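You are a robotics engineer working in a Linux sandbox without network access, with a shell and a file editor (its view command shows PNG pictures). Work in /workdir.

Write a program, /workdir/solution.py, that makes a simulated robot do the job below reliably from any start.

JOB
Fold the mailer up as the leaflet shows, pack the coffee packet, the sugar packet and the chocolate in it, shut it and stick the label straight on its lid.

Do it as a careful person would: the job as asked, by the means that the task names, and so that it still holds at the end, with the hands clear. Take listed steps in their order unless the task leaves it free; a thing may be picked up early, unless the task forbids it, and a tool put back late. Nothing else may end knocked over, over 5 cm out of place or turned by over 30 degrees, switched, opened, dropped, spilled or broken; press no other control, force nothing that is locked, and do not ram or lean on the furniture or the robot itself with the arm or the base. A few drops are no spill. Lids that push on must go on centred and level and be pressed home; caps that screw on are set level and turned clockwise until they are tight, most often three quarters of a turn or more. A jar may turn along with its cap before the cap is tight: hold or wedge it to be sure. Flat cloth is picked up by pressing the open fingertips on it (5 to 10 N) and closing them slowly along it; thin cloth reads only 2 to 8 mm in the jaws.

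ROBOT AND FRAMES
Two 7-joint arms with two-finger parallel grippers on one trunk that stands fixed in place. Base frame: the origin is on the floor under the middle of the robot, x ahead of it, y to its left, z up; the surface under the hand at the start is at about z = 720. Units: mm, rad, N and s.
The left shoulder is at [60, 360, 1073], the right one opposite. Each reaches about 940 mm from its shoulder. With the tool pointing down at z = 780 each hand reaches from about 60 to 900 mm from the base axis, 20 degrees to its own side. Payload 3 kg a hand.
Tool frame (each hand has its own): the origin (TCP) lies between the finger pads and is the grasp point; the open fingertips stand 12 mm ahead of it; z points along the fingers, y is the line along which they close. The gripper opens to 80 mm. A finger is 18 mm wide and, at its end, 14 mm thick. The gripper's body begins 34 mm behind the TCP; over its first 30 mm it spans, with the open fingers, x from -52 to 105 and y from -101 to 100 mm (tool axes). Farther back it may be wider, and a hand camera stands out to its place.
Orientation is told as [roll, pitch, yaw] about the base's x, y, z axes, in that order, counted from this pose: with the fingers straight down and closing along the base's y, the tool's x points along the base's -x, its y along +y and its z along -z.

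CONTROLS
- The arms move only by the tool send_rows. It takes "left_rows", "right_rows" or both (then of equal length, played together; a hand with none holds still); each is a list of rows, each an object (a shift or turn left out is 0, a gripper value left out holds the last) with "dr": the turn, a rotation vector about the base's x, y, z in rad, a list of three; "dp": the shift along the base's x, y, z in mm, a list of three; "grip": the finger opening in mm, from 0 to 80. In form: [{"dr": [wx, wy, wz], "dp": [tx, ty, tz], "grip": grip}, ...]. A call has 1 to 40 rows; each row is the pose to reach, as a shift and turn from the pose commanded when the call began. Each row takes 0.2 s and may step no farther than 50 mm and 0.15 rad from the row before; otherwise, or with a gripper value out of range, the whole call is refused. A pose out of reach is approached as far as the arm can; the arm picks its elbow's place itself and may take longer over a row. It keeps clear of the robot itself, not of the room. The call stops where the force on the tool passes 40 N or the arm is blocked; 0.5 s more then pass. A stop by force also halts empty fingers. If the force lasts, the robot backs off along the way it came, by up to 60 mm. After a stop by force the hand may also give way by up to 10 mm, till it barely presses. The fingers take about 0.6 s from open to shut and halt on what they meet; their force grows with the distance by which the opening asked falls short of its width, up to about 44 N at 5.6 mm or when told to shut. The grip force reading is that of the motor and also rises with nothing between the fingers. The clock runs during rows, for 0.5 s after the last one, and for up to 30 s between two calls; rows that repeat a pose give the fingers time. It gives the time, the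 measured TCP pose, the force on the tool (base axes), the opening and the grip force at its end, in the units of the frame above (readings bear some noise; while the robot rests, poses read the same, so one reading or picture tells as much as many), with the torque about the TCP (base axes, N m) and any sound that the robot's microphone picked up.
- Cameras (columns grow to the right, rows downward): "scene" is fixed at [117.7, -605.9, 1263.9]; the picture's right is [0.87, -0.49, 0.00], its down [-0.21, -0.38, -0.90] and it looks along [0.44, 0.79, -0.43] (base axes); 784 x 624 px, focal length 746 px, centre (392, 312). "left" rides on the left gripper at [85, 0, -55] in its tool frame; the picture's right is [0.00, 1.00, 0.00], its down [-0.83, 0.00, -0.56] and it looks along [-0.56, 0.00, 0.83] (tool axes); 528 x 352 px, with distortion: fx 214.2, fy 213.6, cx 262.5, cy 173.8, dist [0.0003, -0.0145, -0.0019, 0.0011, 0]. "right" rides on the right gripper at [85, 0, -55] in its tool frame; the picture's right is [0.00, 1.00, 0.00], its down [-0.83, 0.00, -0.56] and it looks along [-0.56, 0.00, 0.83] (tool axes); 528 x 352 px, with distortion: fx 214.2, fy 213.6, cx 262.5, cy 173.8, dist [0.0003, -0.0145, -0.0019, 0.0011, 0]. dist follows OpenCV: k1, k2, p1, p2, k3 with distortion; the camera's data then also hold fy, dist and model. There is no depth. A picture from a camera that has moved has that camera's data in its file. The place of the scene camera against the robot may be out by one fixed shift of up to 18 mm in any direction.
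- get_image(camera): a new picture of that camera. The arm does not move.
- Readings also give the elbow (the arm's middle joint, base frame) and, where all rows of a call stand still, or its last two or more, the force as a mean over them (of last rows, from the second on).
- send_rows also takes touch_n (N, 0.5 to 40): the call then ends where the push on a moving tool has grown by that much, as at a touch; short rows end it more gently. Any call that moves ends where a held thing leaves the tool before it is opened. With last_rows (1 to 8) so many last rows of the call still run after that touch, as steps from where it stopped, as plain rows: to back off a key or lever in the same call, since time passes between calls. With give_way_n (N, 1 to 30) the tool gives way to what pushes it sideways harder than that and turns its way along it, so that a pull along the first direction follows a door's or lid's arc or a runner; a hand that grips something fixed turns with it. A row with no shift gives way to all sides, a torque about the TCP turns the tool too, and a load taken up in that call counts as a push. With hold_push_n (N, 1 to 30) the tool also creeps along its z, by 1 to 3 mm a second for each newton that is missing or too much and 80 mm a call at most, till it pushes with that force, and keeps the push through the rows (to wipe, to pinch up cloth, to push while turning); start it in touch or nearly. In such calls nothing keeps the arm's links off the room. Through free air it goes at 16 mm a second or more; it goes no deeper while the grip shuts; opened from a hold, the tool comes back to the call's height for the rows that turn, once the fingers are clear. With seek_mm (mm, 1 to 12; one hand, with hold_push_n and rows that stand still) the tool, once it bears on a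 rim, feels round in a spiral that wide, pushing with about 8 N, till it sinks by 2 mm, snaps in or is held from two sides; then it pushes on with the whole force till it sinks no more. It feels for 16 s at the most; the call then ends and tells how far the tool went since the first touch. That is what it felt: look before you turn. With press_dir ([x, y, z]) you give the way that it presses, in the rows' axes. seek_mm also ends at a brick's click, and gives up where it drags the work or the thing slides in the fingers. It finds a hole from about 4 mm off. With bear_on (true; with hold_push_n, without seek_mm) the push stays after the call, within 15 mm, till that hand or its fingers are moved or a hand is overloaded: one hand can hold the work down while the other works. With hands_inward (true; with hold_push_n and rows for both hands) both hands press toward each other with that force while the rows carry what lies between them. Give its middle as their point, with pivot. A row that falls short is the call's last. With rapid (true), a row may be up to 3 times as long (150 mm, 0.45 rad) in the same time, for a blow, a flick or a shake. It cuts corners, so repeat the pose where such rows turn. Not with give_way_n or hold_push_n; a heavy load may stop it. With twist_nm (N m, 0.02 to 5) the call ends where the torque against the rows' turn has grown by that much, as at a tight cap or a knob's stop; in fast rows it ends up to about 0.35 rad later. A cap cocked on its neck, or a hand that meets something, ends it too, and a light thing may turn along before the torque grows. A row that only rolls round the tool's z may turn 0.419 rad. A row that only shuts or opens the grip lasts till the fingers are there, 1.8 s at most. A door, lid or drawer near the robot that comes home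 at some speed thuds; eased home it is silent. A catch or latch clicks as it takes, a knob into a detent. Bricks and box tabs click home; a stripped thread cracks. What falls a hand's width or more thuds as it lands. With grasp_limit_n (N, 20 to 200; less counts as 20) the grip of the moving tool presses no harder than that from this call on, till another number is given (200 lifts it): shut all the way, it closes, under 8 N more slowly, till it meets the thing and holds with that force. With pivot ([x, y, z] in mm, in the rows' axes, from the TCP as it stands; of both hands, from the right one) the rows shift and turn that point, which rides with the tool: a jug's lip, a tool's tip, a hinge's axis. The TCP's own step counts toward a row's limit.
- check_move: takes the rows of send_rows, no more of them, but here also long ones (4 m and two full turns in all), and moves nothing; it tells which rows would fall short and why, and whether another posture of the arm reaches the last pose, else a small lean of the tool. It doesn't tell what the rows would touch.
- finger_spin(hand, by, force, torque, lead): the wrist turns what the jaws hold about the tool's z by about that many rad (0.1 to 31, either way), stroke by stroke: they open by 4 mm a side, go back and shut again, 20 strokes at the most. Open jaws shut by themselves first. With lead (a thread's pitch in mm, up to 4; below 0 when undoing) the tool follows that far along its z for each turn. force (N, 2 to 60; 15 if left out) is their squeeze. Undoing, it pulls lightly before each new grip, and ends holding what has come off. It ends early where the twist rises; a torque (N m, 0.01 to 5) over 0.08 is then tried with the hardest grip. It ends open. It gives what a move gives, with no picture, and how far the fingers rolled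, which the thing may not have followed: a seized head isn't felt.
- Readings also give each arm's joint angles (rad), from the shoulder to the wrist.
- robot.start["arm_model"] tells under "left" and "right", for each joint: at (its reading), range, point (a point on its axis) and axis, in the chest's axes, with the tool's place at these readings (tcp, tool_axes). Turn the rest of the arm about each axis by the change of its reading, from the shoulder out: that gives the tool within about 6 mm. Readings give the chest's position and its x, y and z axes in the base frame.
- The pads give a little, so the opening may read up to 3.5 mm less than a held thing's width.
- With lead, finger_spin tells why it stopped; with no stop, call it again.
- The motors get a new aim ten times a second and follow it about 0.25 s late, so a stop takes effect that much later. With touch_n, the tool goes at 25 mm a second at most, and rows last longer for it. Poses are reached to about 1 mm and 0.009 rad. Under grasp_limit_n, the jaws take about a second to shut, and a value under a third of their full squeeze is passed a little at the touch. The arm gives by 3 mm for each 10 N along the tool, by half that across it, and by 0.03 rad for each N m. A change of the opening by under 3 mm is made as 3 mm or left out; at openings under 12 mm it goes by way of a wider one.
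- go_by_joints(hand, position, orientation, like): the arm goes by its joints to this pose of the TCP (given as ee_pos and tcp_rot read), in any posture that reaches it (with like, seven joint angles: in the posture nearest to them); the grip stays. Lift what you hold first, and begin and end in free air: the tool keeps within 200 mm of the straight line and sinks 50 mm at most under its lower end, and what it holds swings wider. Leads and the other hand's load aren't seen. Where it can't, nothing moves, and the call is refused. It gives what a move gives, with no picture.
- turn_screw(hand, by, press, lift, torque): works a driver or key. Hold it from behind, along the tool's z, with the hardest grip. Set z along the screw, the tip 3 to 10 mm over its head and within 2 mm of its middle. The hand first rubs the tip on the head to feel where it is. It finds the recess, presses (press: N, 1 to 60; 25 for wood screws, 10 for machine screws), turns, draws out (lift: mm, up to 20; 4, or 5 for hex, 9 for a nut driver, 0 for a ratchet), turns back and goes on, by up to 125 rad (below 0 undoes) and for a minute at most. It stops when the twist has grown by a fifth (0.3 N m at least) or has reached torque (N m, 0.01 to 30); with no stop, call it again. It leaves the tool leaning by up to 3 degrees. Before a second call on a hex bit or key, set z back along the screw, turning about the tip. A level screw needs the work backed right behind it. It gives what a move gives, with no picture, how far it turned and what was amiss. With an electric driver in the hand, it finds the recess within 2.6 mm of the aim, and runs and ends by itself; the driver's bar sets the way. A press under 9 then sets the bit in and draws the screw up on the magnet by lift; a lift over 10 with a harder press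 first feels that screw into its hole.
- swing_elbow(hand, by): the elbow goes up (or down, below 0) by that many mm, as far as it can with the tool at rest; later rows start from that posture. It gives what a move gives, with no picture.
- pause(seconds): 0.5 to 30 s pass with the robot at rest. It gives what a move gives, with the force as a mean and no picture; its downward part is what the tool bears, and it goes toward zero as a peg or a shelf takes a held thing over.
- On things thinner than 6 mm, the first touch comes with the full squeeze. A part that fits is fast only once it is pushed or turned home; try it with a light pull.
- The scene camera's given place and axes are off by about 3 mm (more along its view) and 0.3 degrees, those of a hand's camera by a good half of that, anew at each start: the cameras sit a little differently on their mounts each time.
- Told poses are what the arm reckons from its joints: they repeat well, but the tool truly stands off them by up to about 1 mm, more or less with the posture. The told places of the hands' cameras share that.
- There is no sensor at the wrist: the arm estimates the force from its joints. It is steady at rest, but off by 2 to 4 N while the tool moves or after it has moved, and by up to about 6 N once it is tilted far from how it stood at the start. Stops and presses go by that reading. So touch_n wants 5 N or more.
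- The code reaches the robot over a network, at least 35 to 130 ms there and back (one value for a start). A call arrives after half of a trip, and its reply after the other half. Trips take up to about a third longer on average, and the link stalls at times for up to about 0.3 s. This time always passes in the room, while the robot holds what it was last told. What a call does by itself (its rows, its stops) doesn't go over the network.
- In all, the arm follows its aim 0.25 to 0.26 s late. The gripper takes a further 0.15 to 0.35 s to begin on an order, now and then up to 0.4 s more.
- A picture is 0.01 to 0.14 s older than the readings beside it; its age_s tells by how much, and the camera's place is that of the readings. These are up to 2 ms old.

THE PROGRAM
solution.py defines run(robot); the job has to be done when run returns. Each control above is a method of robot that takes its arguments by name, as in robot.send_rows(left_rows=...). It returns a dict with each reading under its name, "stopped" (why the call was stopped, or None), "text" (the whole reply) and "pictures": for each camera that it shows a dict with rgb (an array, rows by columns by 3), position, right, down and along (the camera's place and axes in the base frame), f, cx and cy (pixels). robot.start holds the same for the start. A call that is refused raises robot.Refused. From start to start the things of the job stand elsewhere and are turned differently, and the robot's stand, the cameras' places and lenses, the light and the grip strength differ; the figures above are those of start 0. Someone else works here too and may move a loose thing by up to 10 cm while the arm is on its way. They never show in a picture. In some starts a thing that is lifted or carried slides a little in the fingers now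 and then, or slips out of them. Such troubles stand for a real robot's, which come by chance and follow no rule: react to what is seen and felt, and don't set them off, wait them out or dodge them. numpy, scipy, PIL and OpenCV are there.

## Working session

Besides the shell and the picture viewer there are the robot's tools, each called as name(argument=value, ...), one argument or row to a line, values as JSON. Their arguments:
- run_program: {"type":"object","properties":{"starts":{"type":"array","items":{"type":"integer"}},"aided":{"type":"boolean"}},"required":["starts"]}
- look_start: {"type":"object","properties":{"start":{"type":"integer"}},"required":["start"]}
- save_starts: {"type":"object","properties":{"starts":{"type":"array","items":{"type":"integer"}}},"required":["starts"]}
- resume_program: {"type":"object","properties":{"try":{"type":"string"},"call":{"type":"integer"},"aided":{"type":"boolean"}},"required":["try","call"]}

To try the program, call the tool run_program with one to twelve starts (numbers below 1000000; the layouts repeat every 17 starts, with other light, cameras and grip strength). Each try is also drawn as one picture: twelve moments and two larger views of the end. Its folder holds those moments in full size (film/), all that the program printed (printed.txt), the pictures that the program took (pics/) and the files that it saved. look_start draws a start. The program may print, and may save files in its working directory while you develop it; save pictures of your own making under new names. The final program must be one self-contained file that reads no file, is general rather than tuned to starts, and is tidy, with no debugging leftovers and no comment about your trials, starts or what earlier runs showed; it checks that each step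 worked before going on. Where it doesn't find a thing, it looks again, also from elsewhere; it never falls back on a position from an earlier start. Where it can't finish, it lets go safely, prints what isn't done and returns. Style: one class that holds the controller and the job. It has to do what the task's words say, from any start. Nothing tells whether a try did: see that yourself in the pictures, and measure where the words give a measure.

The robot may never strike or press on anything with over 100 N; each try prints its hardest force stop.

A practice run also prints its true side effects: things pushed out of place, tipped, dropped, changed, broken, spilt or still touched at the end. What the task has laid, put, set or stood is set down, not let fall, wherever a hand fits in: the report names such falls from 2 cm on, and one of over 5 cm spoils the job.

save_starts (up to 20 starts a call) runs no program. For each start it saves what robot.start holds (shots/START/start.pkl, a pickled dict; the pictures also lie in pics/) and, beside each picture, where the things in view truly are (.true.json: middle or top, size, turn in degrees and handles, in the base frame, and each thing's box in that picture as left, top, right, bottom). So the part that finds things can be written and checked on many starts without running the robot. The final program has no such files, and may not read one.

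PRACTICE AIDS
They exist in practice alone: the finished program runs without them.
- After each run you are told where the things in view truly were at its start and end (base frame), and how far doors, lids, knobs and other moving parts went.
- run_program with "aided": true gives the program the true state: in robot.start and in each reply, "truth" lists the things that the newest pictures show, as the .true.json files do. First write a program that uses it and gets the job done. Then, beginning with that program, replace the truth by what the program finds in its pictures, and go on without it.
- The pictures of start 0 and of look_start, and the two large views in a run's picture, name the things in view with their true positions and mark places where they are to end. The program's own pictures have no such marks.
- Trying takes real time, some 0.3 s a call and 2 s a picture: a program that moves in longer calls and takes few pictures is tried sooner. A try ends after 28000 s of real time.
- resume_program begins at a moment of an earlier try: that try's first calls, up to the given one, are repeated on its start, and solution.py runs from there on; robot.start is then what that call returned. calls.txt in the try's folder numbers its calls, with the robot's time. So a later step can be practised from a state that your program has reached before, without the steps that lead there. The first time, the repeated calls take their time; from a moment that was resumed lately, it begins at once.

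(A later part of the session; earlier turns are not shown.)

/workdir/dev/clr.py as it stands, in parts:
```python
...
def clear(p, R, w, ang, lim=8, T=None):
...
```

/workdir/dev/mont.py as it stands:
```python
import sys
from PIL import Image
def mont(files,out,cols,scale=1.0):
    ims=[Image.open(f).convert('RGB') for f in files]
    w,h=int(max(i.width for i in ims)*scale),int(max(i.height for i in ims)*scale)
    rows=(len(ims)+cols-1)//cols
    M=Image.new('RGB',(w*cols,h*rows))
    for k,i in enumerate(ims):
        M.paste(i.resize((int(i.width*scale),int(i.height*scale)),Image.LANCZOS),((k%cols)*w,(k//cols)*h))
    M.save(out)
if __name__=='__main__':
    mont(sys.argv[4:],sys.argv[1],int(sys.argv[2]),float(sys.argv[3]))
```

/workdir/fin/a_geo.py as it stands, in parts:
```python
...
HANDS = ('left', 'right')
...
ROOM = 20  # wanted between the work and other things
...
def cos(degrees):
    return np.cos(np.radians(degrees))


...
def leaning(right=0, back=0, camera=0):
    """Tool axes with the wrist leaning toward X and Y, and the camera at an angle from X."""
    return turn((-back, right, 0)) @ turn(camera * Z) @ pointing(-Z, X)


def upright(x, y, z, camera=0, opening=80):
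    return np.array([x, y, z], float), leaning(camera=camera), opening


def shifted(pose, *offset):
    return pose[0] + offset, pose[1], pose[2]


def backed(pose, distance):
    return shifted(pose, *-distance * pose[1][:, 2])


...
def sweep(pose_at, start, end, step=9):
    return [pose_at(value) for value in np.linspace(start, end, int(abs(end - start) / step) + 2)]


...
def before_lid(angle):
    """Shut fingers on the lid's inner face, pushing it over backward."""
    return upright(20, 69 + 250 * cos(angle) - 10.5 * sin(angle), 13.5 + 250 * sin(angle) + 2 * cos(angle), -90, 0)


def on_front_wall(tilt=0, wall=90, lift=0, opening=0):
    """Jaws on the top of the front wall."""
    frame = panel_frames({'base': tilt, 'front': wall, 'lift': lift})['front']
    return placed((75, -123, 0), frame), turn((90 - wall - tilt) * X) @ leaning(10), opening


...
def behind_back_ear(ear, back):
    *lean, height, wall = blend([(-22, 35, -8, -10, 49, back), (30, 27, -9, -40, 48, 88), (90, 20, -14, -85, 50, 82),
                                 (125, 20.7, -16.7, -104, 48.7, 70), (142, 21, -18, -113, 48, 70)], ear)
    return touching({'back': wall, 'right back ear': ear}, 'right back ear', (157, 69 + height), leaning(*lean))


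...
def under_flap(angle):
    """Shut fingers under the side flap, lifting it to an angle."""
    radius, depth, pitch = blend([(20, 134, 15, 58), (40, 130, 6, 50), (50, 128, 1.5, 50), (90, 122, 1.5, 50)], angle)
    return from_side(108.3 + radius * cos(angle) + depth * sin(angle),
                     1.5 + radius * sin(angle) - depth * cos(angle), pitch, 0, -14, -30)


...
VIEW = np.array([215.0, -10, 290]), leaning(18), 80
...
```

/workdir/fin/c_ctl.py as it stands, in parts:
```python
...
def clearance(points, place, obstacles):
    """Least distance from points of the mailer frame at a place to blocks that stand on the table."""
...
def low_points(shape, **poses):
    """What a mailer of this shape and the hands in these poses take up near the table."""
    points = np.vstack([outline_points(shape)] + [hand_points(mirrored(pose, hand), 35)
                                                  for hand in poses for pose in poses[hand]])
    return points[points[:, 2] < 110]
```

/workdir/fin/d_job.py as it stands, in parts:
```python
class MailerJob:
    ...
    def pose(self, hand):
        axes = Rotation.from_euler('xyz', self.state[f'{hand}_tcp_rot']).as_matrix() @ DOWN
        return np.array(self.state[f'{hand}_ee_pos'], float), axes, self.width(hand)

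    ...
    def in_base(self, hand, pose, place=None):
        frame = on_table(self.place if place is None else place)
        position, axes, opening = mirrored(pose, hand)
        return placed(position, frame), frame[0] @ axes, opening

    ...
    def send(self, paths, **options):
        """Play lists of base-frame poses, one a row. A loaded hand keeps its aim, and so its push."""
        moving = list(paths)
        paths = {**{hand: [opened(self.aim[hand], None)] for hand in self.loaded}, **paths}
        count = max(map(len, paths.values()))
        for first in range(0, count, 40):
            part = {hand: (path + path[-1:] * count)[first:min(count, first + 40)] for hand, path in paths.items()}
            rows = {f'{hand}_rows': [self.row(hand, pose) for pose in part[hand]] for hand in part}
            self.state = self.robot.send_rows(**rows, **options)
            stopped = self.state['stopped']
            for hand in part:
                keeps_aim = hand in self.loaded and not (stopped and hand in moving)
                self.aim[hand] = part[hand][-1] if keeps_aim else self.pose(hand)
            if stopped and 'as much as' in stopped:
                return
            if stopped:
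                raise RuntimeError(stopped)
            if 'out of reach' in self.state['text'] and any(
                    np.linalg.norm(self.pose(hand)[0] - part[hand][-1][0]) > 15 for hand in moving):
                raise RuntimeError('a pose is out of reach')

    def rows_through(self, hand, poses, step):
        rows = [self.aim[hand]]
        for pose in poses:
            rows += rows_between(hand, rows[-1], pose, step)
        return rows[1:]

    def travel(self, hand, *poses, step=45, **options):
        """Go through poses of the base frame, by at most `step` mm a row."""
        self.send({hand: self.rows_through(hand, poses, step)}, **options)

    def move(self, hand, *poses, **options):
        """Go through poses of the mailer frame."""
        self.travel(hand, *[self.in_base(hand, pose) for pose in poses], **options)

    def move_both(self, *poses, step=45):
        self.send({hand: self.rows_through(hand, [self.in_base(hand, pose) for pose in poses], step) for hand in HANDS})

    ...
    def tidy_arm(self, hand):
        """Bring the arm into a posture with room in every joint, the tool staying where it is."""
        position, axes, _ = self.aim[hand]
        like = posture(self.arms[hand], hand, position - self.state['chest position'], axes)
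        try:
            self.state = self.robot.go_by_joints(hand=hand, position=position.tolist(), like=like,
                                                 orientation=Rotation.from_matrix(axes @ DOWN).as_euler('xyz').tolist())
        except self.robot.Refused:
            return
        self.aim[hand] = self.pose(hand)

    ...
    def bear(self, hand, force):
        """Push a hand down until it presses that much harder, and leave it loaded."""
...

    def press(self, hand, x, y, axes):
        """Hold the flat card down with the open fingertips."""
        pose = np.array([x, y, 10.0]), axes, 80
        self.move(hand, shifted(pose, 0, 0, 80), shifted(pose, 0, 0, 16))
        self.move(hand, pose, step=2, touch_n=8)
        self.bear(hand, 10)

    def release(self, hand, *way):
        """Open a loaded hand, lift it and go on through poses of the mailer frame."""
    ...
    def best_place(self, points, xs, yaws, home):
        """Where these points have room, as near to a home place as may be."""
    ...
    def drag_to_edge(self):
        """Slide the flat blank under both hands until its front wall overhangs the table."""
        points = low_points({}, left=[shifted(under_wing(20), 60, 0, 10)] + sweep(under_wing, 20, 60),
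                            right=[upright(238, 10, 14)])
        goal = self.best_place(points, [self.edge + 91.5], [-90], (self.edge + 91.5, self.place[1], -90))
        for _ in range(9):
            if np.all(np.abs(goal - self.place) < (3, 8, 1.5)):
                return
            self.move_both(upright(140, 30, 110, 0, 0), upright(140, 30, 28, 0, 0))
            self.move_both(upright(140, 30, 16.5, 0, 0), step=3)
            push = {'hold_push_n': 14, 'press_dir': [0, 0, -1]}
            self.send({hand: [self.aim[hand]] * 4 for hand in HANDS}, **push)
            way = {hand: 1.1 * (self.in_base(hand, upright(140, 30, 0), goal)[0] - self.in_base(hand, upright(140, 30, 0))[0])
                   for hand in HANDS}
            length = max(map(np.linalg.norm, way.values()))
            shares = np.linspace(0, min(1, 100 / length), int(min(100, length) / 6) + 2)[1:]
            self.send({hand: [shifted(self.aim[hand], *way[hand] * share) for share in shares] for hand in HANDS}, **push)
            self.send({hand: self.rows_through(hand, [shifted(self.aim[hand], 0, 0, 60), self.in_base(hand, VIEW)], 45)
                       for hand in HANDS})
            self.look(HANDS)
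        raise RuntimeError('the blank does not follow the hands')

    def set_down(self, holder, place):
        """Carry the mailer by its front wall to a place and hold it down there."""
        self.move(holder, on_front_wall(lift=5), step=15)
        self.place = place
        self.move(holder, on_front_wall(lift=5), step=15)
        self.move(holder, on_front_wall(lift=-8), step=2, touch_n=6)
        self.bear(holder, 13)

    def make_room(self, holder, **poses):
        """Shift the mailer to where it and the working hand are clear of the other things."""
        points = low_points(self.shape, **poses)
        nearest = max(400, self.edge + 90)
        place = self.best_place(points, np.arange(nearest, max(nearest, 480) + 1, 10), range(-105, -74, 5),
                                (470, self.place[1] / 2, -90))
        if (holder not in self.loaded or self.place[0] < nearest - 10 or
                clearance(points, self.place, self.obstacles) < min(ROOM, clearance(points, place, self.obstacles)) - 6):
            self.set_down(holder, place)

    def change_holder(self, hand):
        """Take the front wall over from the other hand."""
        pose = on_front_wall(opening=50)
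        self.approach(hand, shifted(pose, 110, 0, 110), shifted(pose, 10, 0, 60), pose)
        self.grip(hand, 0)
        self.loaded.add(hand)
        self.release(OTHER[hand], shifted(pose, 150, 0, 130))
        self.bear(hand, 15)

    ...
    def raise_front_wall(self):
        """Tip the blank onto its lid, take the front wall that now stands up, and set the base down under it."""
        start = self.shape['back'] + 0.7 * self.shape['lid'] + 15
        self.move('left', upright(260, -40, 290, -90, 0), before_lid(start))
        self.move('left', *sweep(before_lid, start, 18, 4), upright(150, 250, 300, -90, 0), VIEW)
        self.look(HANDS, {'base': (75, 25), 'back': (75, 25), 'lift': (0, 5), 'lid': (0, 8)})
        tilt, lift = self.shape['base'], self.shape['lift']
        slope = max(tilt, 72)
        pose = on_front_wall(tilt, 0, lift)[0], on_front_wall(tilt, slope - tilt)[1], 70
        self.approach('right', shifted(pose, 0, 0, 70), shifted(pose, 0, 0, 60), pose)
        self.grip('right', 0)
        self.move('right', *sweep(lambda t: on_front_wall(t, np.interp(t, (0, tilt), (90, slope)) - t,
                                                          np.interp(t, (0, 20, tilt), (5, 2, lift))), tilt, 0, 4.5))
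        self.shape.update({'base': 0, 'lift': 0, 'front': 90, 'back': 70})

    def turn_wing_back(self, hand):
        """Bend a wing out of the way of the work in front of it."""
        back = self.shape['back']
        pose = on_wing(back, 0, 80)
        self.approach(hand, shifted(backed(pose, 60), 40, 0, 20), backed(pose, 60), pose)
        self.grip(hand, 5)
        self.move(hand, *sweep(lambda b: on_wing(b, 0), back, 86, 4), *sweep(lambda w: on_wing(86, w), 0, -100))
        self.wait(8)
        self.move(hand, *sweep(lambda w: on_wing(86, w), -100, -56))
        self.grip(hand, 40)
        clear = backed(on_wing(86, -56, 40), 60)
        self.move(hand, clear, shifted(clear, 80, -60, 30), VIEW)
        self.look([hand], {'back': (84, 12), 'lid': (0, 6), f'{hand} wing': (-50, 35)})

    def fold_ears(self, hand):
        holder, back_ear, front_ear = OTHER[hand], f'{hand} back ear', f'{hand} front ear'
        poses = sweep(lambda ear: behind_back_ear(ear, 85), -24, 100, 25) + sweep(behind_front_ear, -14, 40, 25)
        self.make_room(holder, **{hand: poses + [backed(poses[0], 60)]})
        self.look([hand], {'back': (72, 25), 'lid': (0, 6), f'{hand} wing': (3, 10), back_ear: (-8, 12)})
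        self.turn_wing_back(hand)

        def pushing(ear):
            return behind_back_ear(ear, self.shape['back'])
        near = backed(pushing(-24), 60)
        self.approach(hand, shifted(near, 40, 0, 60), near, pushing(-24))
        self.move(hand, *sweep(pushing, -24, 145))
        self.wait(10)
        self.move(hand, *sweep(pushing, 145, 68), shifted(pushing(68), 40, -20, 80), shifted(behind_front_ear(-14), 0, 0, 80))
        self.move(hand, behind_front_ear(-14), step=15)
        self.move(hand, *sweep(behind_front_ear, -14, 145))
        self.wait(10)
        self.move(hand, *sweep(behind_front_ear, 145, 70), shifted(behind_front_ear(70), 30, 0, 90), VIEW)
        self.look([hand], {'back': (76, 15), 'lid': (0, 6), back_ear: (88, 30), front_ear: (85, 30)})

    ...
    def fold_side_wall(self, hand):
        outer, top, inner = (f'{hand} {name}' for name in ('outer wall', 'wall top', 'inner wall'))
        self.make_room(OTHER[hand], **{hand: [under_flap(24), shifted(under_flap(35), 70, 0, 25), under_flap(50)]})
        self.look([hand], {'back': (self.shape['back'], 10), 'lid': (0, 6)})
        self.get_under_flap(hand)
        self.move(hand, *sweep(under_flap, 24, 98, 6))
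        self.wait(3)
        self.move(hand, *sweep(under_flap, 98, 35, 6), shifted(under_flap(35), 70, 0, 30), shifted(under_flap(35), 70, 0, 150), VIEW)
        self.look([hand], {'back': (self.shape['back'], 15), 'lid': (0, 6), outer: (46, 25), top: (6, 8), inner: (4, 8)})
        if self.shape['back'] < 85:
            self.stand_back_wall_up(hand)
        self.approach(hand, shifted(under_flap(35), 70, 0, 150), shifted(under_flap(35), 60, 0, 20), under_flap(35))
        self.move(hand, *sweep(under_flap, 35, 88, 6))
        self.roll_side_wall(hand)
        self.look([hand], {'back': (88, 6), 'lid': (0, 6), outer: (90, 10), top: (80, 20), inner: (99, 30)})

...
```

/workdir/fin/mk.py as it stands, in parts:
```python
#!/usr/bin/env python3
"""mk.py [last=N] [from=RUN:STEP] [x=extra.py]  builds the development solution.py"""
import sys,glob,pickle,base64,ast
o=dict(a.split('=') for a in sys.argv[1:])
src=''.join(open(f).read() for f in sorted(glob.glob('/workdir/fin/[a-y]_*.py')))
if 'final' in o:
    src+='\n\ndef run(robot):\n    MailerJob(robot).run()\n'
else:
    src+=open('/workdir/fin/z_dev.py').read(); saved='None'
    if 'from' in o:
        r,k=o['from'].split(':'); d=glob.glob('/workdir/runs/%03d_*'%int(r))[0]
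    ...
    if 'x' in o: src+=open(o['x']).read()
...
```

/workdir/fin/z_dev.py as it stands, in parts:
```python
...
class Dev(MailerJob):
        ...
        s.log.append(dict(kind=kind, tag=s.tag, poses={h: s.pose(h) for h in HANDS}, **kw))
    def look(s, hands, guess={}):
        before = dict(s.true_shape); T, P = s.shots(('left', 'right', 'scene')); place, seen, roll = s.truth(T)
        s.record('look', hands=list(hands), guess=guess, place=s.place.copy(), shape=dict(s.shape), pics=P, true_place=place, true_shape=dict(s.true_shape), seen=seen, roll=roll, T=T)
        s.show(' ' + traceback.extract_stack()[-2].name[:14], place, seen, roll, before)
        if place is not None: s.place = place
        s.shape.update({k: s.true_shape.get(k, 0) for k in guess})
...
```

```bash
cd /workdir/fin; python - <<'EOF'
s=open('d_job.py').read()
i=s.index("            stopped = self.state['stopped']"); j=s.index("    def rows_through")
s=s[:i]+'''            self.aim.update({hand: part[hand][-1] for hand in part})
            stopped, short = self.state['stopped'], 'out of reach' in self.state['text']
            if stopped or short:
                break
        missed = max(np.linalg.norm(self.pose(hand)[0] - paths[hand][-1][0]) for hand in moving)
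        for hand in moving:
            if hand not in self.loaded or stopped:
                self.aim[hand] = self.pose(hand)
        if stopped and 'as much as' not in stopped:
            raise RuntimeError(stopped)
        if short and missed > 15:
            raise RuntimeError('a pose is out of reach')

'''+s[j:]
open('d_job.py','w').write(s)
EOF
./mk.py from=76:6
```

```text
resume 076_start7 call 176
```

resume_program(
  try="076_start7",
  call=176,
  aided=true,
)

```text
start 7: the program ran to its end; ended at 795 s after 212 calls; force stops 0; side effects: none; picture: runs/077_start7/film.png
truly, at the start (base frame, mm): mailer middle [485.0, -36.0, 721.0], turned -91.0 degrees; coffee packet middle [521.0, 327.0, 738.0], turned -94.0 degrees; mailer inside top [489.0, -36.0, 723.0], turned -91.0 degrees; sugar packet middle [608.0, 315.0, 737.0], turned -99.0 degrees; chocolate middle [695.0, 304.0, 736.0], turned -95.0 degrees; label middle [667.0, -465.0, 795.0], turned -89.0 degrees; order board middle [615.0, 315.0, 735.0], turned -97.0 degrees; mailer right outer wall middle [482.0, -181.0, 721.0], turned to 0.0 degrees (shut 90.0, open 0.0); mailer left inner wall middle [490.0, 188.0, 721.0], turned to 0.0 degrees (shut 90.0, open 0.0); mailer right wall top middle [481.0, -221.0, 721.0], turned to 0.0 degrees (shut 90.0, open 0.0); mailer right back ear middle [587.0, -175.0, 721.0], turned to 0.0 degrees (shut 90.0, open 0.0); mailer left wall top middle [490.0, 149.0, 721.0], turned to 0.0 degrees (shut 90.0, open 0.0); mailer right inner wall middle [480.0, -260.0, 721.0], turned to 0.0 degrees (shut 90.0, open 0.0); mailer right front ear middle [378.0, -170.0, 721.0], turned to -0.0 degrees (shut 90.0, open 0.0); mailer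 back wall middle [591.0, -38.0, 721.0], turned to -0.0 degrees (shut 90.0, open 0.0); mailer left outer wall middle [489.0, 109.0, 721.0], turned to 0.0 degrees (shut 90.0, open 0.0)
truly, at the end (base frame, mm): label middle [458.0, -18.0, 794.0], turned -90.0 degrees; mailer right wall top middle [460.0, -105.0, 795.0], turned to 79.7 degrees (shut 90.0, open 0.0); mailer left wall top middle [461.0, 105.0, 795.0], turned to 80.1 degrees (shut 90.0, open 0.0); mailer right lid wing middle [461.0, -97.0, 764.0], turned to 89.2 degrees (shut 90.0, open 0.0); mailer left lid wing middle [461.0, 97.0, 765.0], turned to 89.2 degrees (shut 90.0, open 0.0); mailer right outer wall middle [460.0, -109.0, 758.0], turned to 89.7 degrees (shut 90.0, open 0.0); mailer left outer wall middle [461.0, 108.0, 758.0], turned to 89.7 degrees (shut 90.0, open 0.0); mailer right inner wall middle [460.0, -101.0, 760.0], turned to 99.7 degrees (shut 90.0, open 0.0); mailer left inner wall middle [461.0, 101.0, 760.0], turned to 99.2 degrees (shut 90.0, open 0.0); mailer lid middle [461.0, 0.0, 792.0], turned to 90.9 degrees (shut 90.0, open 0.0); mailer front wall middle [391.0, 0.0, 758.0], turned to 89.3 degrees (shut 90.0, open 0.0); mailer back wall middle [529.0, 0.0, 758.0], turned to 91.0 degrees (shut 90.0, open 0.0); order board middle [615.0, 315.0, 735.0], turned -97.0 degrees; label feeder middle [693.0, -465.0, 757.0], turned -89.0 degrees
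truly, parts that move: mailer right outer wall turns from 90 (shut) to 0 (open) degrees: 0 at the start, 0 to 90.4 on the way, 89.7 at the end; mailer left inner wall turns from 90 (shut) to 0 (open) degrees: 0 at the start, 0 to 109.2 on the way, 99.2 at the end; mailer right wall top turns from 90 (shut) to 0 (open) degrees: 0 at the start, -0.1 to 99.3 on the way, 79.7 at the end; mailer right back ear turns from 90 (shut) to 0 (open) degrees: 0 at the start, -6.3 to 151.6 on the way, 89.6 at the end; mailer left wall top turns from 90 (shut) to 0 (open) degrees: 0 at the start, 0 to 99.4 on the way, 80.1 at the end; mailer right inner wall turns from 90 (shut) to 0 (open) degrees: 0 at the start, 0 to 115.2 on the way, 99.7 at the end; mailer right front ear turns from 90 (shut) to 0 (open) degrees: -0 at the start, -0 to 143.5 on the way, 89.6 at the end; mailer back wall turns from 90 (shut) to 0 (open) degrees: -0 at the start, -0 to 91 on the way, 91 at the end
#6 c176
 fold_side_wall t358 c179 [471.1 -78.1 -89.3] 
 fold_side_wall t382 c191 [474.  -77.1 -88.4] RIW=2 back=69
 stand_back_wal t394 c196 [474.  -77.1 -88.5] back=86
   HANDGAP 12 roll_side_wall:674
   heard: click, click roll_side_wall:689
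 fold_side_wall t429 c217 [473. -77. -89.] RFE=90 ROW=90 RWT=80 RIW=100 back=88
#7 c217
#8 c226
 fold_side_wall t454 c234 [469.1 -40.  -84.9] 
 fold_side_wall t479 c246 [470.9 -41.3 -85.6] LFE=87 LBE=85
   HANDGAP 11 roll_side_wall:674
   heard: click, click roll_side_wall:689
 fold_side_wall t513 c267 [470.  -41.  -85.1] LFE=90 LOW=90 LWT=80 LIW=100
#9 c267
 leave t524 c278 [469.6  -0.4 -90.2] LBE=90
#10 c278
#11 c288
#12 c298
#13 c308
 shut t597 c312 [469.6  -0.4 -90.2] 
 fold_wing t642 c328 [470.    0.4 -90.5] LW=87
   HANDGAP 8 hold_side_wall:739
   HANDGAP 7 hold_side_wall:739
   HANDGAP 6 hold_side_wall:740
   HANDGAP 7 let_go_of_side_wall:744
   HANDGAP 6 let_go_of_side_wall:746
 fold_wing t688 c346 [469.2  -0.1 -90.2] RW=87
   HANDGAP 6 fold_tuck:761
   HANDGAP 7 fold_tuck:762
   HANDGAP 6 fold_tuck:763
 shut t723 c361 [469.8   0.1 -90.2] lid=0 tuck=66
 close_lid t751 c371 [461.    0.8 -90.5] lid=91 tuck=89 LW=89 RW=89
#14 c371
 label t795 c388 [460.8   0.  -90.2]
```

```bash
cd /workdir/fin; ./mk.py
```

```text
(no output)
```

run_program(
  starts=[0,4,10,15],
  aided=true,
)

```text
start 0: the program ran to its end; ended at 15 s after 17 calls; force stops 0; side effects: none; picture: runs/078_start0/film.png
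truly, at the start (base frame, mm): mailer middle [459.0, 109.0, 721.0], turned -54.0 degrees; coffee packet middle [476.0, 484.0, 738.0], turned -85.0 degrees; mailer inside top [462.0, 111.0, 723.0], turned -54.0 degrees; sugar packet middle [564.0, 487.0, 737.0], turned -90.0 degrees; chocolate middle [652.0, 490.0, 736.0], turned -86.0 degrees; label middle [600.0, -202.0, 795.0], turned -71.0 degrees; mailer front wall middle [373.0, 48.0, 721.0], turned to 0.0 degrees (shut 90.0, open 0.0); mailer left back ear middle [464.0, 281.0, 721.0], turned to 0.0 degrees (shut 90.0, open 0.0); mailer left lid wing middle [557.0, 333.0, 721.0], turned to 0.0 degrees (shut 90.0, open 0.0); mailer right front ear middle [454.0, -62.0, 721.0], turned to -0.0 degrees (shut 90.0, open 0.0); order board middle [571.0, 487.0, 735.0], turned -88.0 degrees; mailer left inner wall middle [328.0, 291.0, 721.0], turned to 0.0 degrees (shut 90.0, open 0.0); mailer right outer wall middle [543.0, -9.0, 721.0], turned to 0.0 degrees (shut 90.0, open 0.0); mailer left wall top middle [351.0, 259.0, 721.0], turned to 0.0 degrees (shut 90.0, open 0.0); mailer left outer wall middle [374.0, 227.0, 721.0], turned to 0.0 degrees (shut 90.0, open 0.0); mailer left front ear middle [294.0, 159.0, 721.0], turned to -0.0 degrees (shut 90.0, open 0.0)
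truly, at the end (base frame, mm): mailer middle [459.0, 109.0, 721.0], turned -54.0 degrees; coffee packet middle [476.0, 484.0, 738.0], turned -85.0 degrees; mailer inside top [462.0, 111.0, 723.0], turned -54.0 degrees; sugar packet middle [564.0, 487.0, 737.0], turned -90.0 degrees; chocolate middle [652.0, 490.0, 736.0], turned -86.0 degrees; label middle [600.0, -202.0, 795.0], turned -71.0 degrees; mailer right outer wall middle [543.0, -9.0, 721.0], turned to 0.0 degrees (shut 90.0, open 0.0); mailer right wall top middle [567.0, -41.0, 721.0], turned to 0.0 degrees (shut 90.0, open 0.0); mailer right back ear middle [623.0, 59.0, 721.0], turned to 0.0 degrees (shut 90.0, open 0.0); mailer left outer wall middle [374.0, 227.0, 721.0], turned to 0.0 degrees (shut 90.0, open 0.0); mailer right inner wall middle [590.0, -73.0, 721.0], turned to 0.0 degrees (shut 90.0, open 0.0); mailer left wall top middle [351.0, 259.0, 721.0], turned to 0.0 degrees (shut 90.0, open 0.0); mailer left back ear middle [464.0, 281.0, 721.0], turned to 0.0 degrees (shut 90.0, open 0.0); mailer left inner wall middle [328.0, 291.0, 721.0], turned to 0.0 degrees (shut 90.0, open 0.0); mailer right front ear middle [454.0, -62.0, 721.0], turned to -0.0 degrees (shut 90.0, open 0.0); mailer left front ear middle [294.0, 159.0, 721.0], turned to -0.0 degrees (shut 90.0, open 0.0)
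truly, parts that move: mailer front wall turns from 90 (shut) to 0 (open) degrees: 0 at the start, 0 to 0 on the way, 0 at the end; mailer left back ear turns from 90 (shut) to 0 (open) degrees: 0 at the start, 0 to 0 on the way, 0 at the end; mailer left lid wing turns from 90 (shut) to 0 (open) degrees: 0 at the start, 0 to 0 on the way, 0 at the end; mailer right front ear turns from 90 (shut) to 0 (open) degrees: -0 at the start, -0 to -0 on the way, -0 at the end; mailer left inner wall turns from 90 (shut) to 0 (open) degrees: 0 at the start, 0 to 0 on the way, 0 at the end; mailer right outer wall turns from 90 (shut) to 0 (open) degrees: 0 at the start, 0 to 0 on the way, 0 at the end; mailer left wall top turns from 90 (shut) to 0 (open) degrees: 0 at the start, 0 to 0 on the way, 0 at the end; mailer left outer wall turns from 90 (shut) to 0 (open) degrees: 0 at the start, 0 to 0 on the way, 0 at the end
#0 c0
 find_blank t8 c9 [458.8 109.  -54.3] 
 edge [  0.9 200.5   2.9 290.5]
 survey t10 c13 [458.6 109.  -54.2] 
#1 c13
   SHORT left hand out of reach, approached as far as the arm can: row 6 (row 6: the arm would meet the other arm; short by 32.0 mm and 0.0 rad) drag_to_edge:527
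FAIL a pose is out of reach [('raise_back_wall', 572), ('drag_to_edge', 527), ('move_both', 453)]
 .fail t14 c17 [458.6 109.  -54.2]

start 4: the program ran to its end; ended at 12 s after 19 calls; force stops 1, the hardest at 40 N; side effects: parcel right side is still touched; parcel left side is still touched; picture: runs/078_start4/film.png
truly, at the start (base frame, mm): mailer middle [374.0, -87.0, 721.0], turned -97.0 degrees; coffee packet middle [441.0, 300.0, 738.0], turned -96.0 degrees; mailer inside top [377.0, -87.0, 723.0], turned -97.0 degrees; sugar packet middle [528.0, 286.0, 737.0], turned -101.0 degrees; chocolate middle [615.0, 272.0, 736.0], turned -97.0 degrees; label middle [495.0, -445.0, 795.0], turned -94.0 degrees; order board middle [535.0, 285.0, 735.0], turned -99.0 degrees; mailer right lid wing middle [567.0, -236.0, 721.0], turned to 0.0 degrees (shut 90.0, open 0.0); mailer left inner wall middle [401.0, 136.0, 721.0], turned to 0.0 degrees (shut 90.0, open 0.0); mailer tuck flap middle [681.0, -124.0, 721.0], turned to -0.0 degrees (shut 90.0, open 0.0); mailer left wall top middle [396.0, 97.0, 721.0], turned to 0.0 degrees (shut 90.0, open 0.0); mailer lid middle [581.0, -112.0, 721.0], turned to 0.0 degrees (shut 90.0, open 0.0); mailer leaflet middle [902.0, -129.0, 853.0], turned -90.0 degrees; mailer left outer wall middle [391.0, 57.0, 721.0], turned to 0.0 degrees (shut 90.0, open 0.0); mailer left back ear middle [494.0, 36.0, 721.0], turned to 0.0 degrees (shut 90.0, open 0.0); mailer right back ear middle [460.0, -235.0, 721.0], turned to 0.0 degrees (shut 90.0, open 0.0)
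truly, at the end (base frame, mm): mailer middle [375.0, -87.0, 721.0], turned -97.0 degrees; coffee packet middle [441.0, 300.0, 738.0], turned -96.0 degrees; mailer inside top [379.0, -87.0, 723.0], turned -97.0 degrees; chocolate middle [615.0, 272.0, 736.0], turned -97.0 degrees; label middle [495.0, -445.0, 795.0], turned -94.0 degrees; mailer right outer wall middle [356.0, -231.0, 721.0], turned to -0.0 degrees (shut 90.0, open 0.0); mailer left outer wall middle [393.0, 57.0, 721.0], turned to -0.0 degrees (shut 90.0, open 0.0); mailer right wall top middle [351.0, -270.0, 722.0], turned to 0.1 degrees (shut 90.0, open 0.0); mailer left wall top middle [399.0, 97.0, 722.0], turned to 0.2 degrees (shut 90.0, open 0.0); mailer left back ear middle [496.0, 35.0, 722.0], turned to 0.0 degrees (shut 90.0, open 0.0); mailer right back ear middle [461.0, -235.0, 722.0], turned to 0.0 degrees (shut 90.0, open 0.0); mailer right inner wall middle [346.0, -309.0, 722.0], turned to -0.0 degrees (shut 90.0, open 0.0); mailer left inner wall middle [404.0, 136.0, 722.0], turned to -0.0 degrees (shut 90.0, open 0.0); mailer right front ear middle [254.0, -209.0, 722.0], turned to 0.0 degrees (shut 90.0, open 0.0); mailer left front ear middle [289.0, 62.0, 722.0], turned to 0.0 degrees (shut 90.0, open 0.0); mailer back wall middle [480.0, -100.0, 722.0], turned to 0.0 degrees (shut 90.0, open 0.0)
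truly, parts that move: mailer right lid wing turns from 90 (shut) to 0 (open) degrees: 0 at the start, 0 to 0 on the way, 0 at the end; mailer left inner wall turns from 90 (shut) to 0 (open) degrees: 0 at the start, 0 to 0 on the way, -0 at the end; mailer tuck flap turns from 90 (shut) to 0 (open) degrees: -0 at the start, -0 to -0 on the way, -0 at the end; mailer left wall top turns from 90 (shut) to 0 (open) degrees: 0 at the start, 0 to 0.2 on the way, 0.2 at the end; mailer lid turns from 90 (shut) to 0 (open) degrees: 0 at the start, 0 to 0 on the way, 0 at the end; mailer left outer wall turns from 90 (shut) to 0 (open) degrees: 0 at the start, 0 to 0 on the way, -0 at the end; mailer left back ear turns from 90 (shut) to 0 (open) degrees: 0 at the start, 0 to 0 on the way, 0 at the end; mailer right back ear turns from 90 (shut) to 0 (open) degrees: 0 at the start, 0 to 0 on the way, 0 at the end
#0 c0
 find_blank t5 c9 [373.6 -86.6 -97.1] 
 edge [  3.2 239.5   1.4 218.5]
 survey t7 c13 [373.6 -86.6 -97.1] 
#1 c13
FAIL stopped in row 2 (left hand): the force on the tool passed its limit at 40 N (the readings are from after the stop); the commanded pose is now the measured one [('raise_back_wall', 572), ('drag_to_edge', 530)]
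 .fail t12 c19 [374.9 -86.7 -97.5]

start 10: the program ran to its end; ended at 13 s after 19 calls; force stops 1, the hardest at 40 N; side effects: parcel right side is still touched; parcel left side is still touched; picture: runs/078_start10/film.png
truly, at the start (base frame, mm): mailer middle [502.0, 31.0, 721.0], turned -99.0 degrees; coffee packet middle [567.0, 423.0, 738.0], turned -101.0 degrees; mailer inside top [506.0, 30.0, 723.0], turned -99.0 degrees; sugar packet middle [652.0, 403.0, 737.0], turned -106.0 degrees; chocolate middle [738.0, 382.0, 736.0], turned -102.0 degrees; label middle [658.0, -249.0, 795.0], turned -103.0 degrees; mailer right outer wall middle [479.0, -113.0, 721.0], turned to 0.0 degrees (shut 90.0, open 0.0); mailer right back ear middle [583.0, -120.0, 721.0], turned to 0.0 degrees (shut 90.0, open 0.0); mailer right wall top middle [473.0, -152.0, 721.0], turned to 0.0 degrees (shut 90.0, open 0.0); order board middle [659.0, 401.0, 735.0], turned -104.0 degrees; mailer right inner wall middle [467.0, -191.0, 721.0], turned to 0.0 degrees (shut 90.0, open 0.0); mailer back wall middle [606.0, 14.0, 721.0], turned to -0.0 degrees (shut 90.0, open 0.0); mailer right front ear middle [377.0, -88.0, 721.0], turned to -0.0 degrees (shut 90.0, open 0.0); mailer left inner wall middle [537.0, 252.0, 721.0], turned to 0.0 degrees (shut 90.0, open 0.0); mailer front wall middle [398.0, 47.0, 721.0], turned to 0.0 degrees (shut 90.0, open 0.0); mailer right lid wing middle [690.0, -125.0, 721.0], turned to 0.0 degrees (shut 90.0, open 0.0)
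truly, at the end (base frame, mm): mailer middle [502.0, 31.0, 721.0], turned -99.0 degrees; coffee packet middle [567.0, 423.0, 738.0], turned -101.0 degrees; sugar packet middle [652.0, 403.0, 737.0], turned -106.0 degrees; chocolate middle [738.0, 382.0, 736.0], turned -102.0 degrees; mailer left outer wall middle [525.0, 174.0, 721.0], turned to -0.0 degrees (shut 90.0, open 0.0); mailer right outer wall middle [479.0, -112.0, 721.0], turned to -0.0 degrees (shut 90.0, open 0.0); mailer left wall top middle [531.0, 213.0, 722.0], turned to 0.1 degrees (shut 90.0, open 0.0); mailer right wall top middle [473.0, -152.0, 722.0], turned to 0.0 degrees (shut 90.0, open 0.0); mailer right back ear middle [584.0, -120.0, 722.0], turned to 0.0 degrees (shut 90.0, open 0.0); mailer left back ear middle [627.0, 149.0, 722.0], turned to 0.0 degrees (shut 90.0, open 0.0); mailer left inner wall middle [537.0, 252.0, 722.0], turned to -0.0 degrees (shut 90.0, open 0.0); mailer right inner wall middle [467.0, -191.0, 722.0], turned to -0.0 degrees (shut 90.0, open 0.0); mailer left front ear middle [421.0, 182.0, 722.0], turned to 0.0 degrees (shut 90.0, open 0.0); mailer right front ear middle [378.0, -87.0, 722.0], turned to 0.0 degrees (shut 90.0, open 0.0); mailer back wall middle [607.0, 14.0, 721.0], turned to -0.0 degrees (shut 90.0, open 0.0); mailer right lid wing middle [690.0, -126.0, 722.0], turned to 0.0 degrees (shut 90.0, open 0.0)
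truly, parts that move: mailer right outer wall turns from 90 (shut) to 0 (open) degrees: 0 at the start, 0 to 0 on the way, -0 at the end; mailer right back ear turns from 90 (shut) to 0 (open) degrees: 0 at the start, 0 to 0 on the way, 0 at the end; mailer right wall top turns from 90 (shut) to 0 (open) degrees: 0 at the start, 0 to 0 on the way, 0 at the end; mailer right inner wall turns from 90 (shut) to 0 (open) degrees: 0 at the start, 0 to 0 on the way, -0 at the end; mailer back wall turns from 90 (shut) to 0 (open) degrees: -0 at the start, -0 to -0 on the way, -0 at the end; mailer right front ear turns from 90 (shut) to 0 (open) degrees: -0 at the start, -0 to -0 on the way, 0 at the end; mailer left inner wall turns from 90 (shut) to 0 (open) degrees: 0 at the start, 0 to 0 on the way, -0 at the end; mailer front wall turns from 90 (shut) to 0 (open) degrees: 0 at the start, 0 to 0 on the way, 0 at the end
#0 c0
 find_blank t6 c9 [502.   30.8 -99. ] 
 edge [  2.6 341.5   2.6 341.5]
 survey t7 c13 [502.  31. -99.] 
#1 c13
FAIL stopped in row 2 (left hand): the force on the tool passed its limit at 40 N (the readings are from after the stop); the commanded pose is now the measured one [('raise_back_wall', 572), ('drag_to_edge', 530)]
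 .fail t12 c19 [502.   31.  -99.1]

start 15: the program ran to its end; ended at 139 s after 83 calls; force stops 0; side effects: none; picture: runs/078_start15/film.png
truly, at the start (base frame, mm): mailer middle [400.0, 102.0, 721.0], turned -84.0 degrees; coffee packet middle [452.0, 454.0, 738.0], turned -87.0 degrees; mailer inside top [404.0, 102.0, 723.0], turned -84.0 degrees; sugar packet middle [540.0, 454.0, 737.0], turned -92.0 degrees; chocolate middle [628.0, 454.0, 736.0], turned -88.0 degrees; label middle [581.0, -236.0, 795.0], turned -92.0 degrees; mailer left inner wall middle [376.0, 324.0, 721.0], turned to 0.0 degrees (shut 90.0, open 0.0); mailer right lid wing middle [623.0, 0.0, 721.0], turned to 0.0 degrees (shut 90.0, open 0.0); mailer left wall top middle [380.0, 285.0, 721.0], turned to 0.0 degrees (shut 90.0, open 0.0); order board middle [547.0, 454.0, 735.0], turned -90.0 degrees; mailer left outer wall middle [384.0, 246.0, 721.0], turned to 0.0 degrees (shut 90.0, open 0.0); mailer leaflet middle [882.0, 87.0, 853.0], turned -90.0 degrees; mailer left back ear middle [489.0, 248.0, 721.0], turned to 0.0 degrees (shut 90.0, open 0.0); mailer right back ear middle [518.0, -23.0, 721.0], turned to 0.0 degrees (shut 90.0, open 0.0); label feeder middle [607.0, -237.0, 757.0], turned -92.0 degrees; mailer lid middle [608.0, 124.0, 721.0], turned to 0.0 degrees (shut 90.0, open 0.0)
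truly, at the end (base frame, mm): mailer middle [312.0, 45.0, 722.0], turned -84.0 degrees; coffee packet middle [452.0, 454.0, 738.0], turned -87.0 degrees; mailer inside top [316.0, 45.0, 723.0], turned -84.0 degrees; sugar packet middle [540.0, 454.0, 737.0], turned -92.0 degrees; chocolate middle [628.0, 454.0, 736.0], turned -88.0 degrees; label middle [581.0, -236.0, 795.0], turned -92.0 degrees; mailer right lid wing middle [403.0, -71.0, 863.0], turned to 0.0 degrees (shut 90.0, open 0.0); mailer left lid wing middle [373.0, 176.0, 863.0], turned to 8.1 degrees (shut 90.0, open 0.0); mailer tuck flap middle [396.0, 53.0, 962.0], turned to -0.9 degrees (shut 90.0, open 0.0); mailer lid middle [390.0, 53.0, 862.0], turned to 1.4 degrees (shut 90.0, open 0.0); mailer right back ear middle [403.0, -82.0, 756.0], turned to -10.6 degrees (shut 90.0, open 0.0); mailer right inner wall middle [335.0, -178.0, 722.0], turned to 0.1 degrees (shut 90.0, open 0.0); mailer right wall top middle [331.0, -139.0, 722.0], turned to -0.0 degrees (shut 90.0, open 0.0); mailer left inner wall middle [290.0, 268.0, 722.0], turned to -0.0 degrees (shut 90.0, open 0.0); mailer left back ear middle [376.0, 188.0, 756.0], turned to -10.6 degrees (shut 90.0, open 0.0); mailer left wall top middle [294.0, 229.0, 722.0], turned to 0.1 degrees (shut 90.0, open 0.0)
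truly, parts that move: mailer left inner wall turns from 90 (shut) to 0 (open) degrees: 0 at the start, 0 to 0 on the way, -0 at the end; mailer right lid wing turns from 90 (shut) to 0 (open) degrees: 0 at the start, 0 to 0 on the way, 0 at the end; mailer left wall top turns from 90 (shut) to 0 (open) degrees: 0 at the start, 0 to 0.1 on the way, 0.1 at the end; mailer left outer wall turns from 90 (shut) to 0 (open) degrees: 0 at the start, -0.6 to 0.1 on the way, 0 at the end; mailer left back ear turns from 90 (shut) to 0 (open) degrees: 0 at the start, -23.6 to 0.1 on the way, -10.6 at the end; mailer right back ear turns from 90 (shut) to 0 (open) degrees: 0 at the start, -23.6 to 0.1 on the way, -10.6 at the end; mailer lid turns from 90 (shut) to 0 (open) degrees: 0 at the start, 0 to 9 on the way, 1.4 at the end; mailer left lid wing turns from 90 (shut) to 0 (open) degrees: 0 at the start, 0 to 20.5 on the way, 8.1 at the end
#0 c0
 find_blank t5 c9 [400.2 101.5 -83.6] 
 edge [  3.8 241.5   3.4 242.5]
 survey t7 c13 [400.  101.6 -83.6] 
#1 c13
 drag_to_edge t18 c21 [338.7  51.7 -89.2] 
 drag_to_edge t28 c29 [335.   50.6 -90. ] 
 raise_back_wal t76 c50 [319.1  46.5 -88.9] back=47 LW=8
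 raise_back_wal t90 c60 [316.9  44.9 -87.5] back=136 LBE=-2 LW=10 RBE=-2 lid=7
 raise_back_wal t120 c69 [311.4  45.3 -84.5] LBE=-11 LW=8 lid=2
 raise_back_wal t136 c79 [312.   44.8 -84.2] RBE=-11
#2 c79
   SHORT left hand out of reach, approached as far as the arm can: row 8 (row 8: the arm would meet the robot's body; short by 5.0 mm and 0.14 rad) raise_front_wall:608
FAIL a pose is out of reach [('raise_front_wall', 608), ('move', 450), ('travel', 446)]
 .fail t139 c83 [312.   44.8 -84.2]
```

```bash
cd /workdir; ls runs/078_start0/film runs/078_start15/film | tr '\n' ' '; python dev/mont.py view/m.png 2 0.7 $(ls runs/078_start0/film/* | tail -1) $(ls runs/078_start15/film/* | sed -n '4p;5p;12p')
```

```text
runs/078_start0/film: 00_0s.png 01_0s.png 02_8s.png 03_8s.png 04_8s.png 05_8s.png 06_11s.png 07_11s.png 08_14s.png 09_14s.png 10_15s.png 11_15s.png  runs/078_start15/film: 00_0s.png 01_6s.png 02_18s.png 03_28s.png 04_48s.png 05_65s.png 06_76s.png 07_87s.png 08_106s.png 09_120s.png 10_137s.png 11_139s.png 
```

View /workdir/view/m.png

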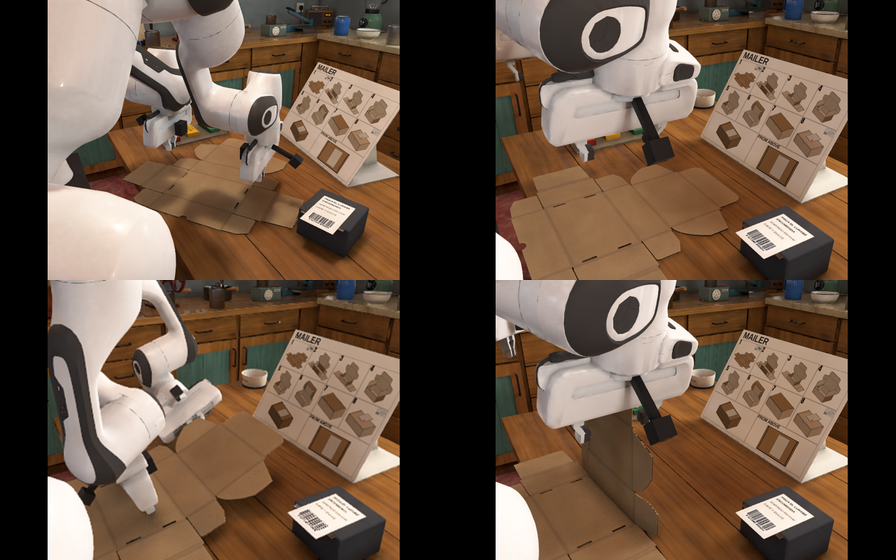

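```bash
cd /workdir/fin; python - <<'EOF'
s=open('d_job.py').read()
def rep(a,b):
    global s
    assert s.count(a)==1,(s.count(a),a); s=s.replace(a,b)
rep("""        try:
            self.state = self.robot.go_by_joints""","""        if np.abs(np.subtract(like, self.state[f'{hand}_joint angles'])).max() < 0.2:
            return
        try:
            self.state = self.robot.go_by_joints""")
rep('''    def press(self, hand, x, y, axes):
        """Hold the flat card down with the open fingertips."""
        pose = np.array([x, y, 10.0]), axes, 80
''','''    def press(self, hand, x, y, axes, opening=80, force=10):
        """Hold the flat card down with the fingertips."""
        pose = np.array([x, y, 10.0]), axes, opening
''')
rep("""        self.bear(hand, 10)

""","""        self.bear(hand, force)

""")
i=s.index("            self.move_both(upright(140, 30, 110"); j=s.index("            self.look(HANDS)\n        raise")
s=s[:i]+'''            way = {}
            for hand in HANDS:
                self.press(hand, 160, 30, leaning(), opening=0, force=7)
                way[hand] = 1.1 * (self.in_base(hand, upright(160, 30, 0), goal)[0] - self.in_base(hand, upright(160, 30, 0))[0])
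            length = max(map(np.linalg.norm, way.values()))
            shares = np.linspace(0, min(1, 120 / length), int(min(120, length) / 6) + 2)[1:]
            self.send({hand: [shifted(self.aim[hand], *way[hand] * share) for share in shares] for hand in HANDS})
            self.loaded.clear()
            self.send({hand: self.rows_through(hand, [shifted(self.aim[hand], 0, 0, 60), self.in_base(hand, VIEW)], 45)
                       for hand in HANDS})
'''+s[j:]
rep("upright(260, -40, 290, -90, 0), before_lid(start))","shifted(before_lid(start), 120, -10, 60), before_lid(start))")
rep("upright(150, 250, 300, -90, 0), VIEW)","upright(150, 250, 300, 90, 0), VIEW)")
i=s.index("        self.move('right', *sweep(lambda t: on_front_wall(t, np"); j=s.index("    def turn_wing_back")
s=s[:i]+'''        self.shape.update({'base': 0, 'lift': 0, 'front': 90, 'back': 70})
        start, station = self.place, self.station(self.ear_room('left'))

        def lowering(t):
            pose = on_front_wall(t, np.interp(t, (0, tilt), (90, slope)) - t, np.interp(t, (0, 20, tilt), (5, 2, lift)))
            return self.in_base('right', pose, start + (station - start) * np.interp(t, (0, 45), (1, 0)))
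        self.travel('right', *sweep(lowering, tilt, 0, 3))
        self.place = station
        self.set_down('right', station)

'''+s[j:]
i=s.index("    def make_room"); j=s.index("    def change_holder")
s=s[:i]+'''    def station(self, points):
        """A place for the mailer that is handy for both arms and leaves these points room."""
        nearest = max(400, self.edge + 90)
        return self.best_place(points, np.arange(nearest, max(nearest, 480) + 1, 10), range(-105, -74, 5),
                               (470, self.place[1] / 2, -90))

    def make_room(self, holder, points):
        """Shift the mailer if the work on it would come too near to other things."""
        station = self.station(points)
        if clearance(points, self.place, self.obstacles) < min(ROOM, clearance(points, station, self.obstacles)) - 5:
            self.set_down(holder, station)

    def ear_room(self, hand):
        poses = sweep(lambda ear: behind_back_ear(ear, 85), -24, 100, 25) + sweep(behind_front_ear, -14, 40, 25)
        return low_points(self.shape, **{hand: poses + [backed(poses[0], 60)]})

    def flap_room(self, hand):
        return low_points(self.shape, **{hand: [under_flap(24), shifted(under_flap(35), 70, 0, 25), under_flap(50)]})

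'''+s[j:]
rep("""        poses = sweep(lambda ear: behind_back_ear(ear, 85), -24, 100, 25) + sweep(behind_front_ear, -14, 40, 25)
        self.make_room(holder, **{hand: poses + [backed(poses[0], 60)]})
""","        self.make_room(holder, self.ear_room(hand))\n")
rep("**{hand: [under_flap(24), shifted(under_flap(35), 70, 0, 25), under_flap(50)]})\n        self.look","self.flap_room(hand))\n        self.look")
open('d_job.py','w').write(s)
s=open('a_geo.py').read()
rep("2 * cos(angle), -90, 0)","2 * cos(angle), 90, 0)")
open('a_geo.py','w').write(s)
s=open('z_dev.py').read()
rep("""    def look(s, hands, guess={}):
""","""    def tidy_arm(s, h):
        q = np.array(s.state[h + '_joint angles']); n = s.robot.calls; super().tidy_arm(h); d = np.abs(s.state[h + '_joint angles'] - q).max()
        if d > 0.7: print('   tidy', h, q, '->', np.array(s.state[h + '_joint angles']))
    def look(s, hands, guess={}):
        for h in hands: s.tidy_arm(h)
""")
open('z_dev.py','w').write(s)
EOF
./mk.py;  python fake.py 7 | grep -v 'look\|HANDGAP' | tr '\n' '|'
```

```text
#0 c0|#1 c3|#2 c37|#3 c48|#4 c71|#5 c79|#6 c102|#7 c131|#8 c139|#9 c169|#10 c175|#11 c184|#12 c193|#13 c202|#14 c251|5.442895174026489|
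```

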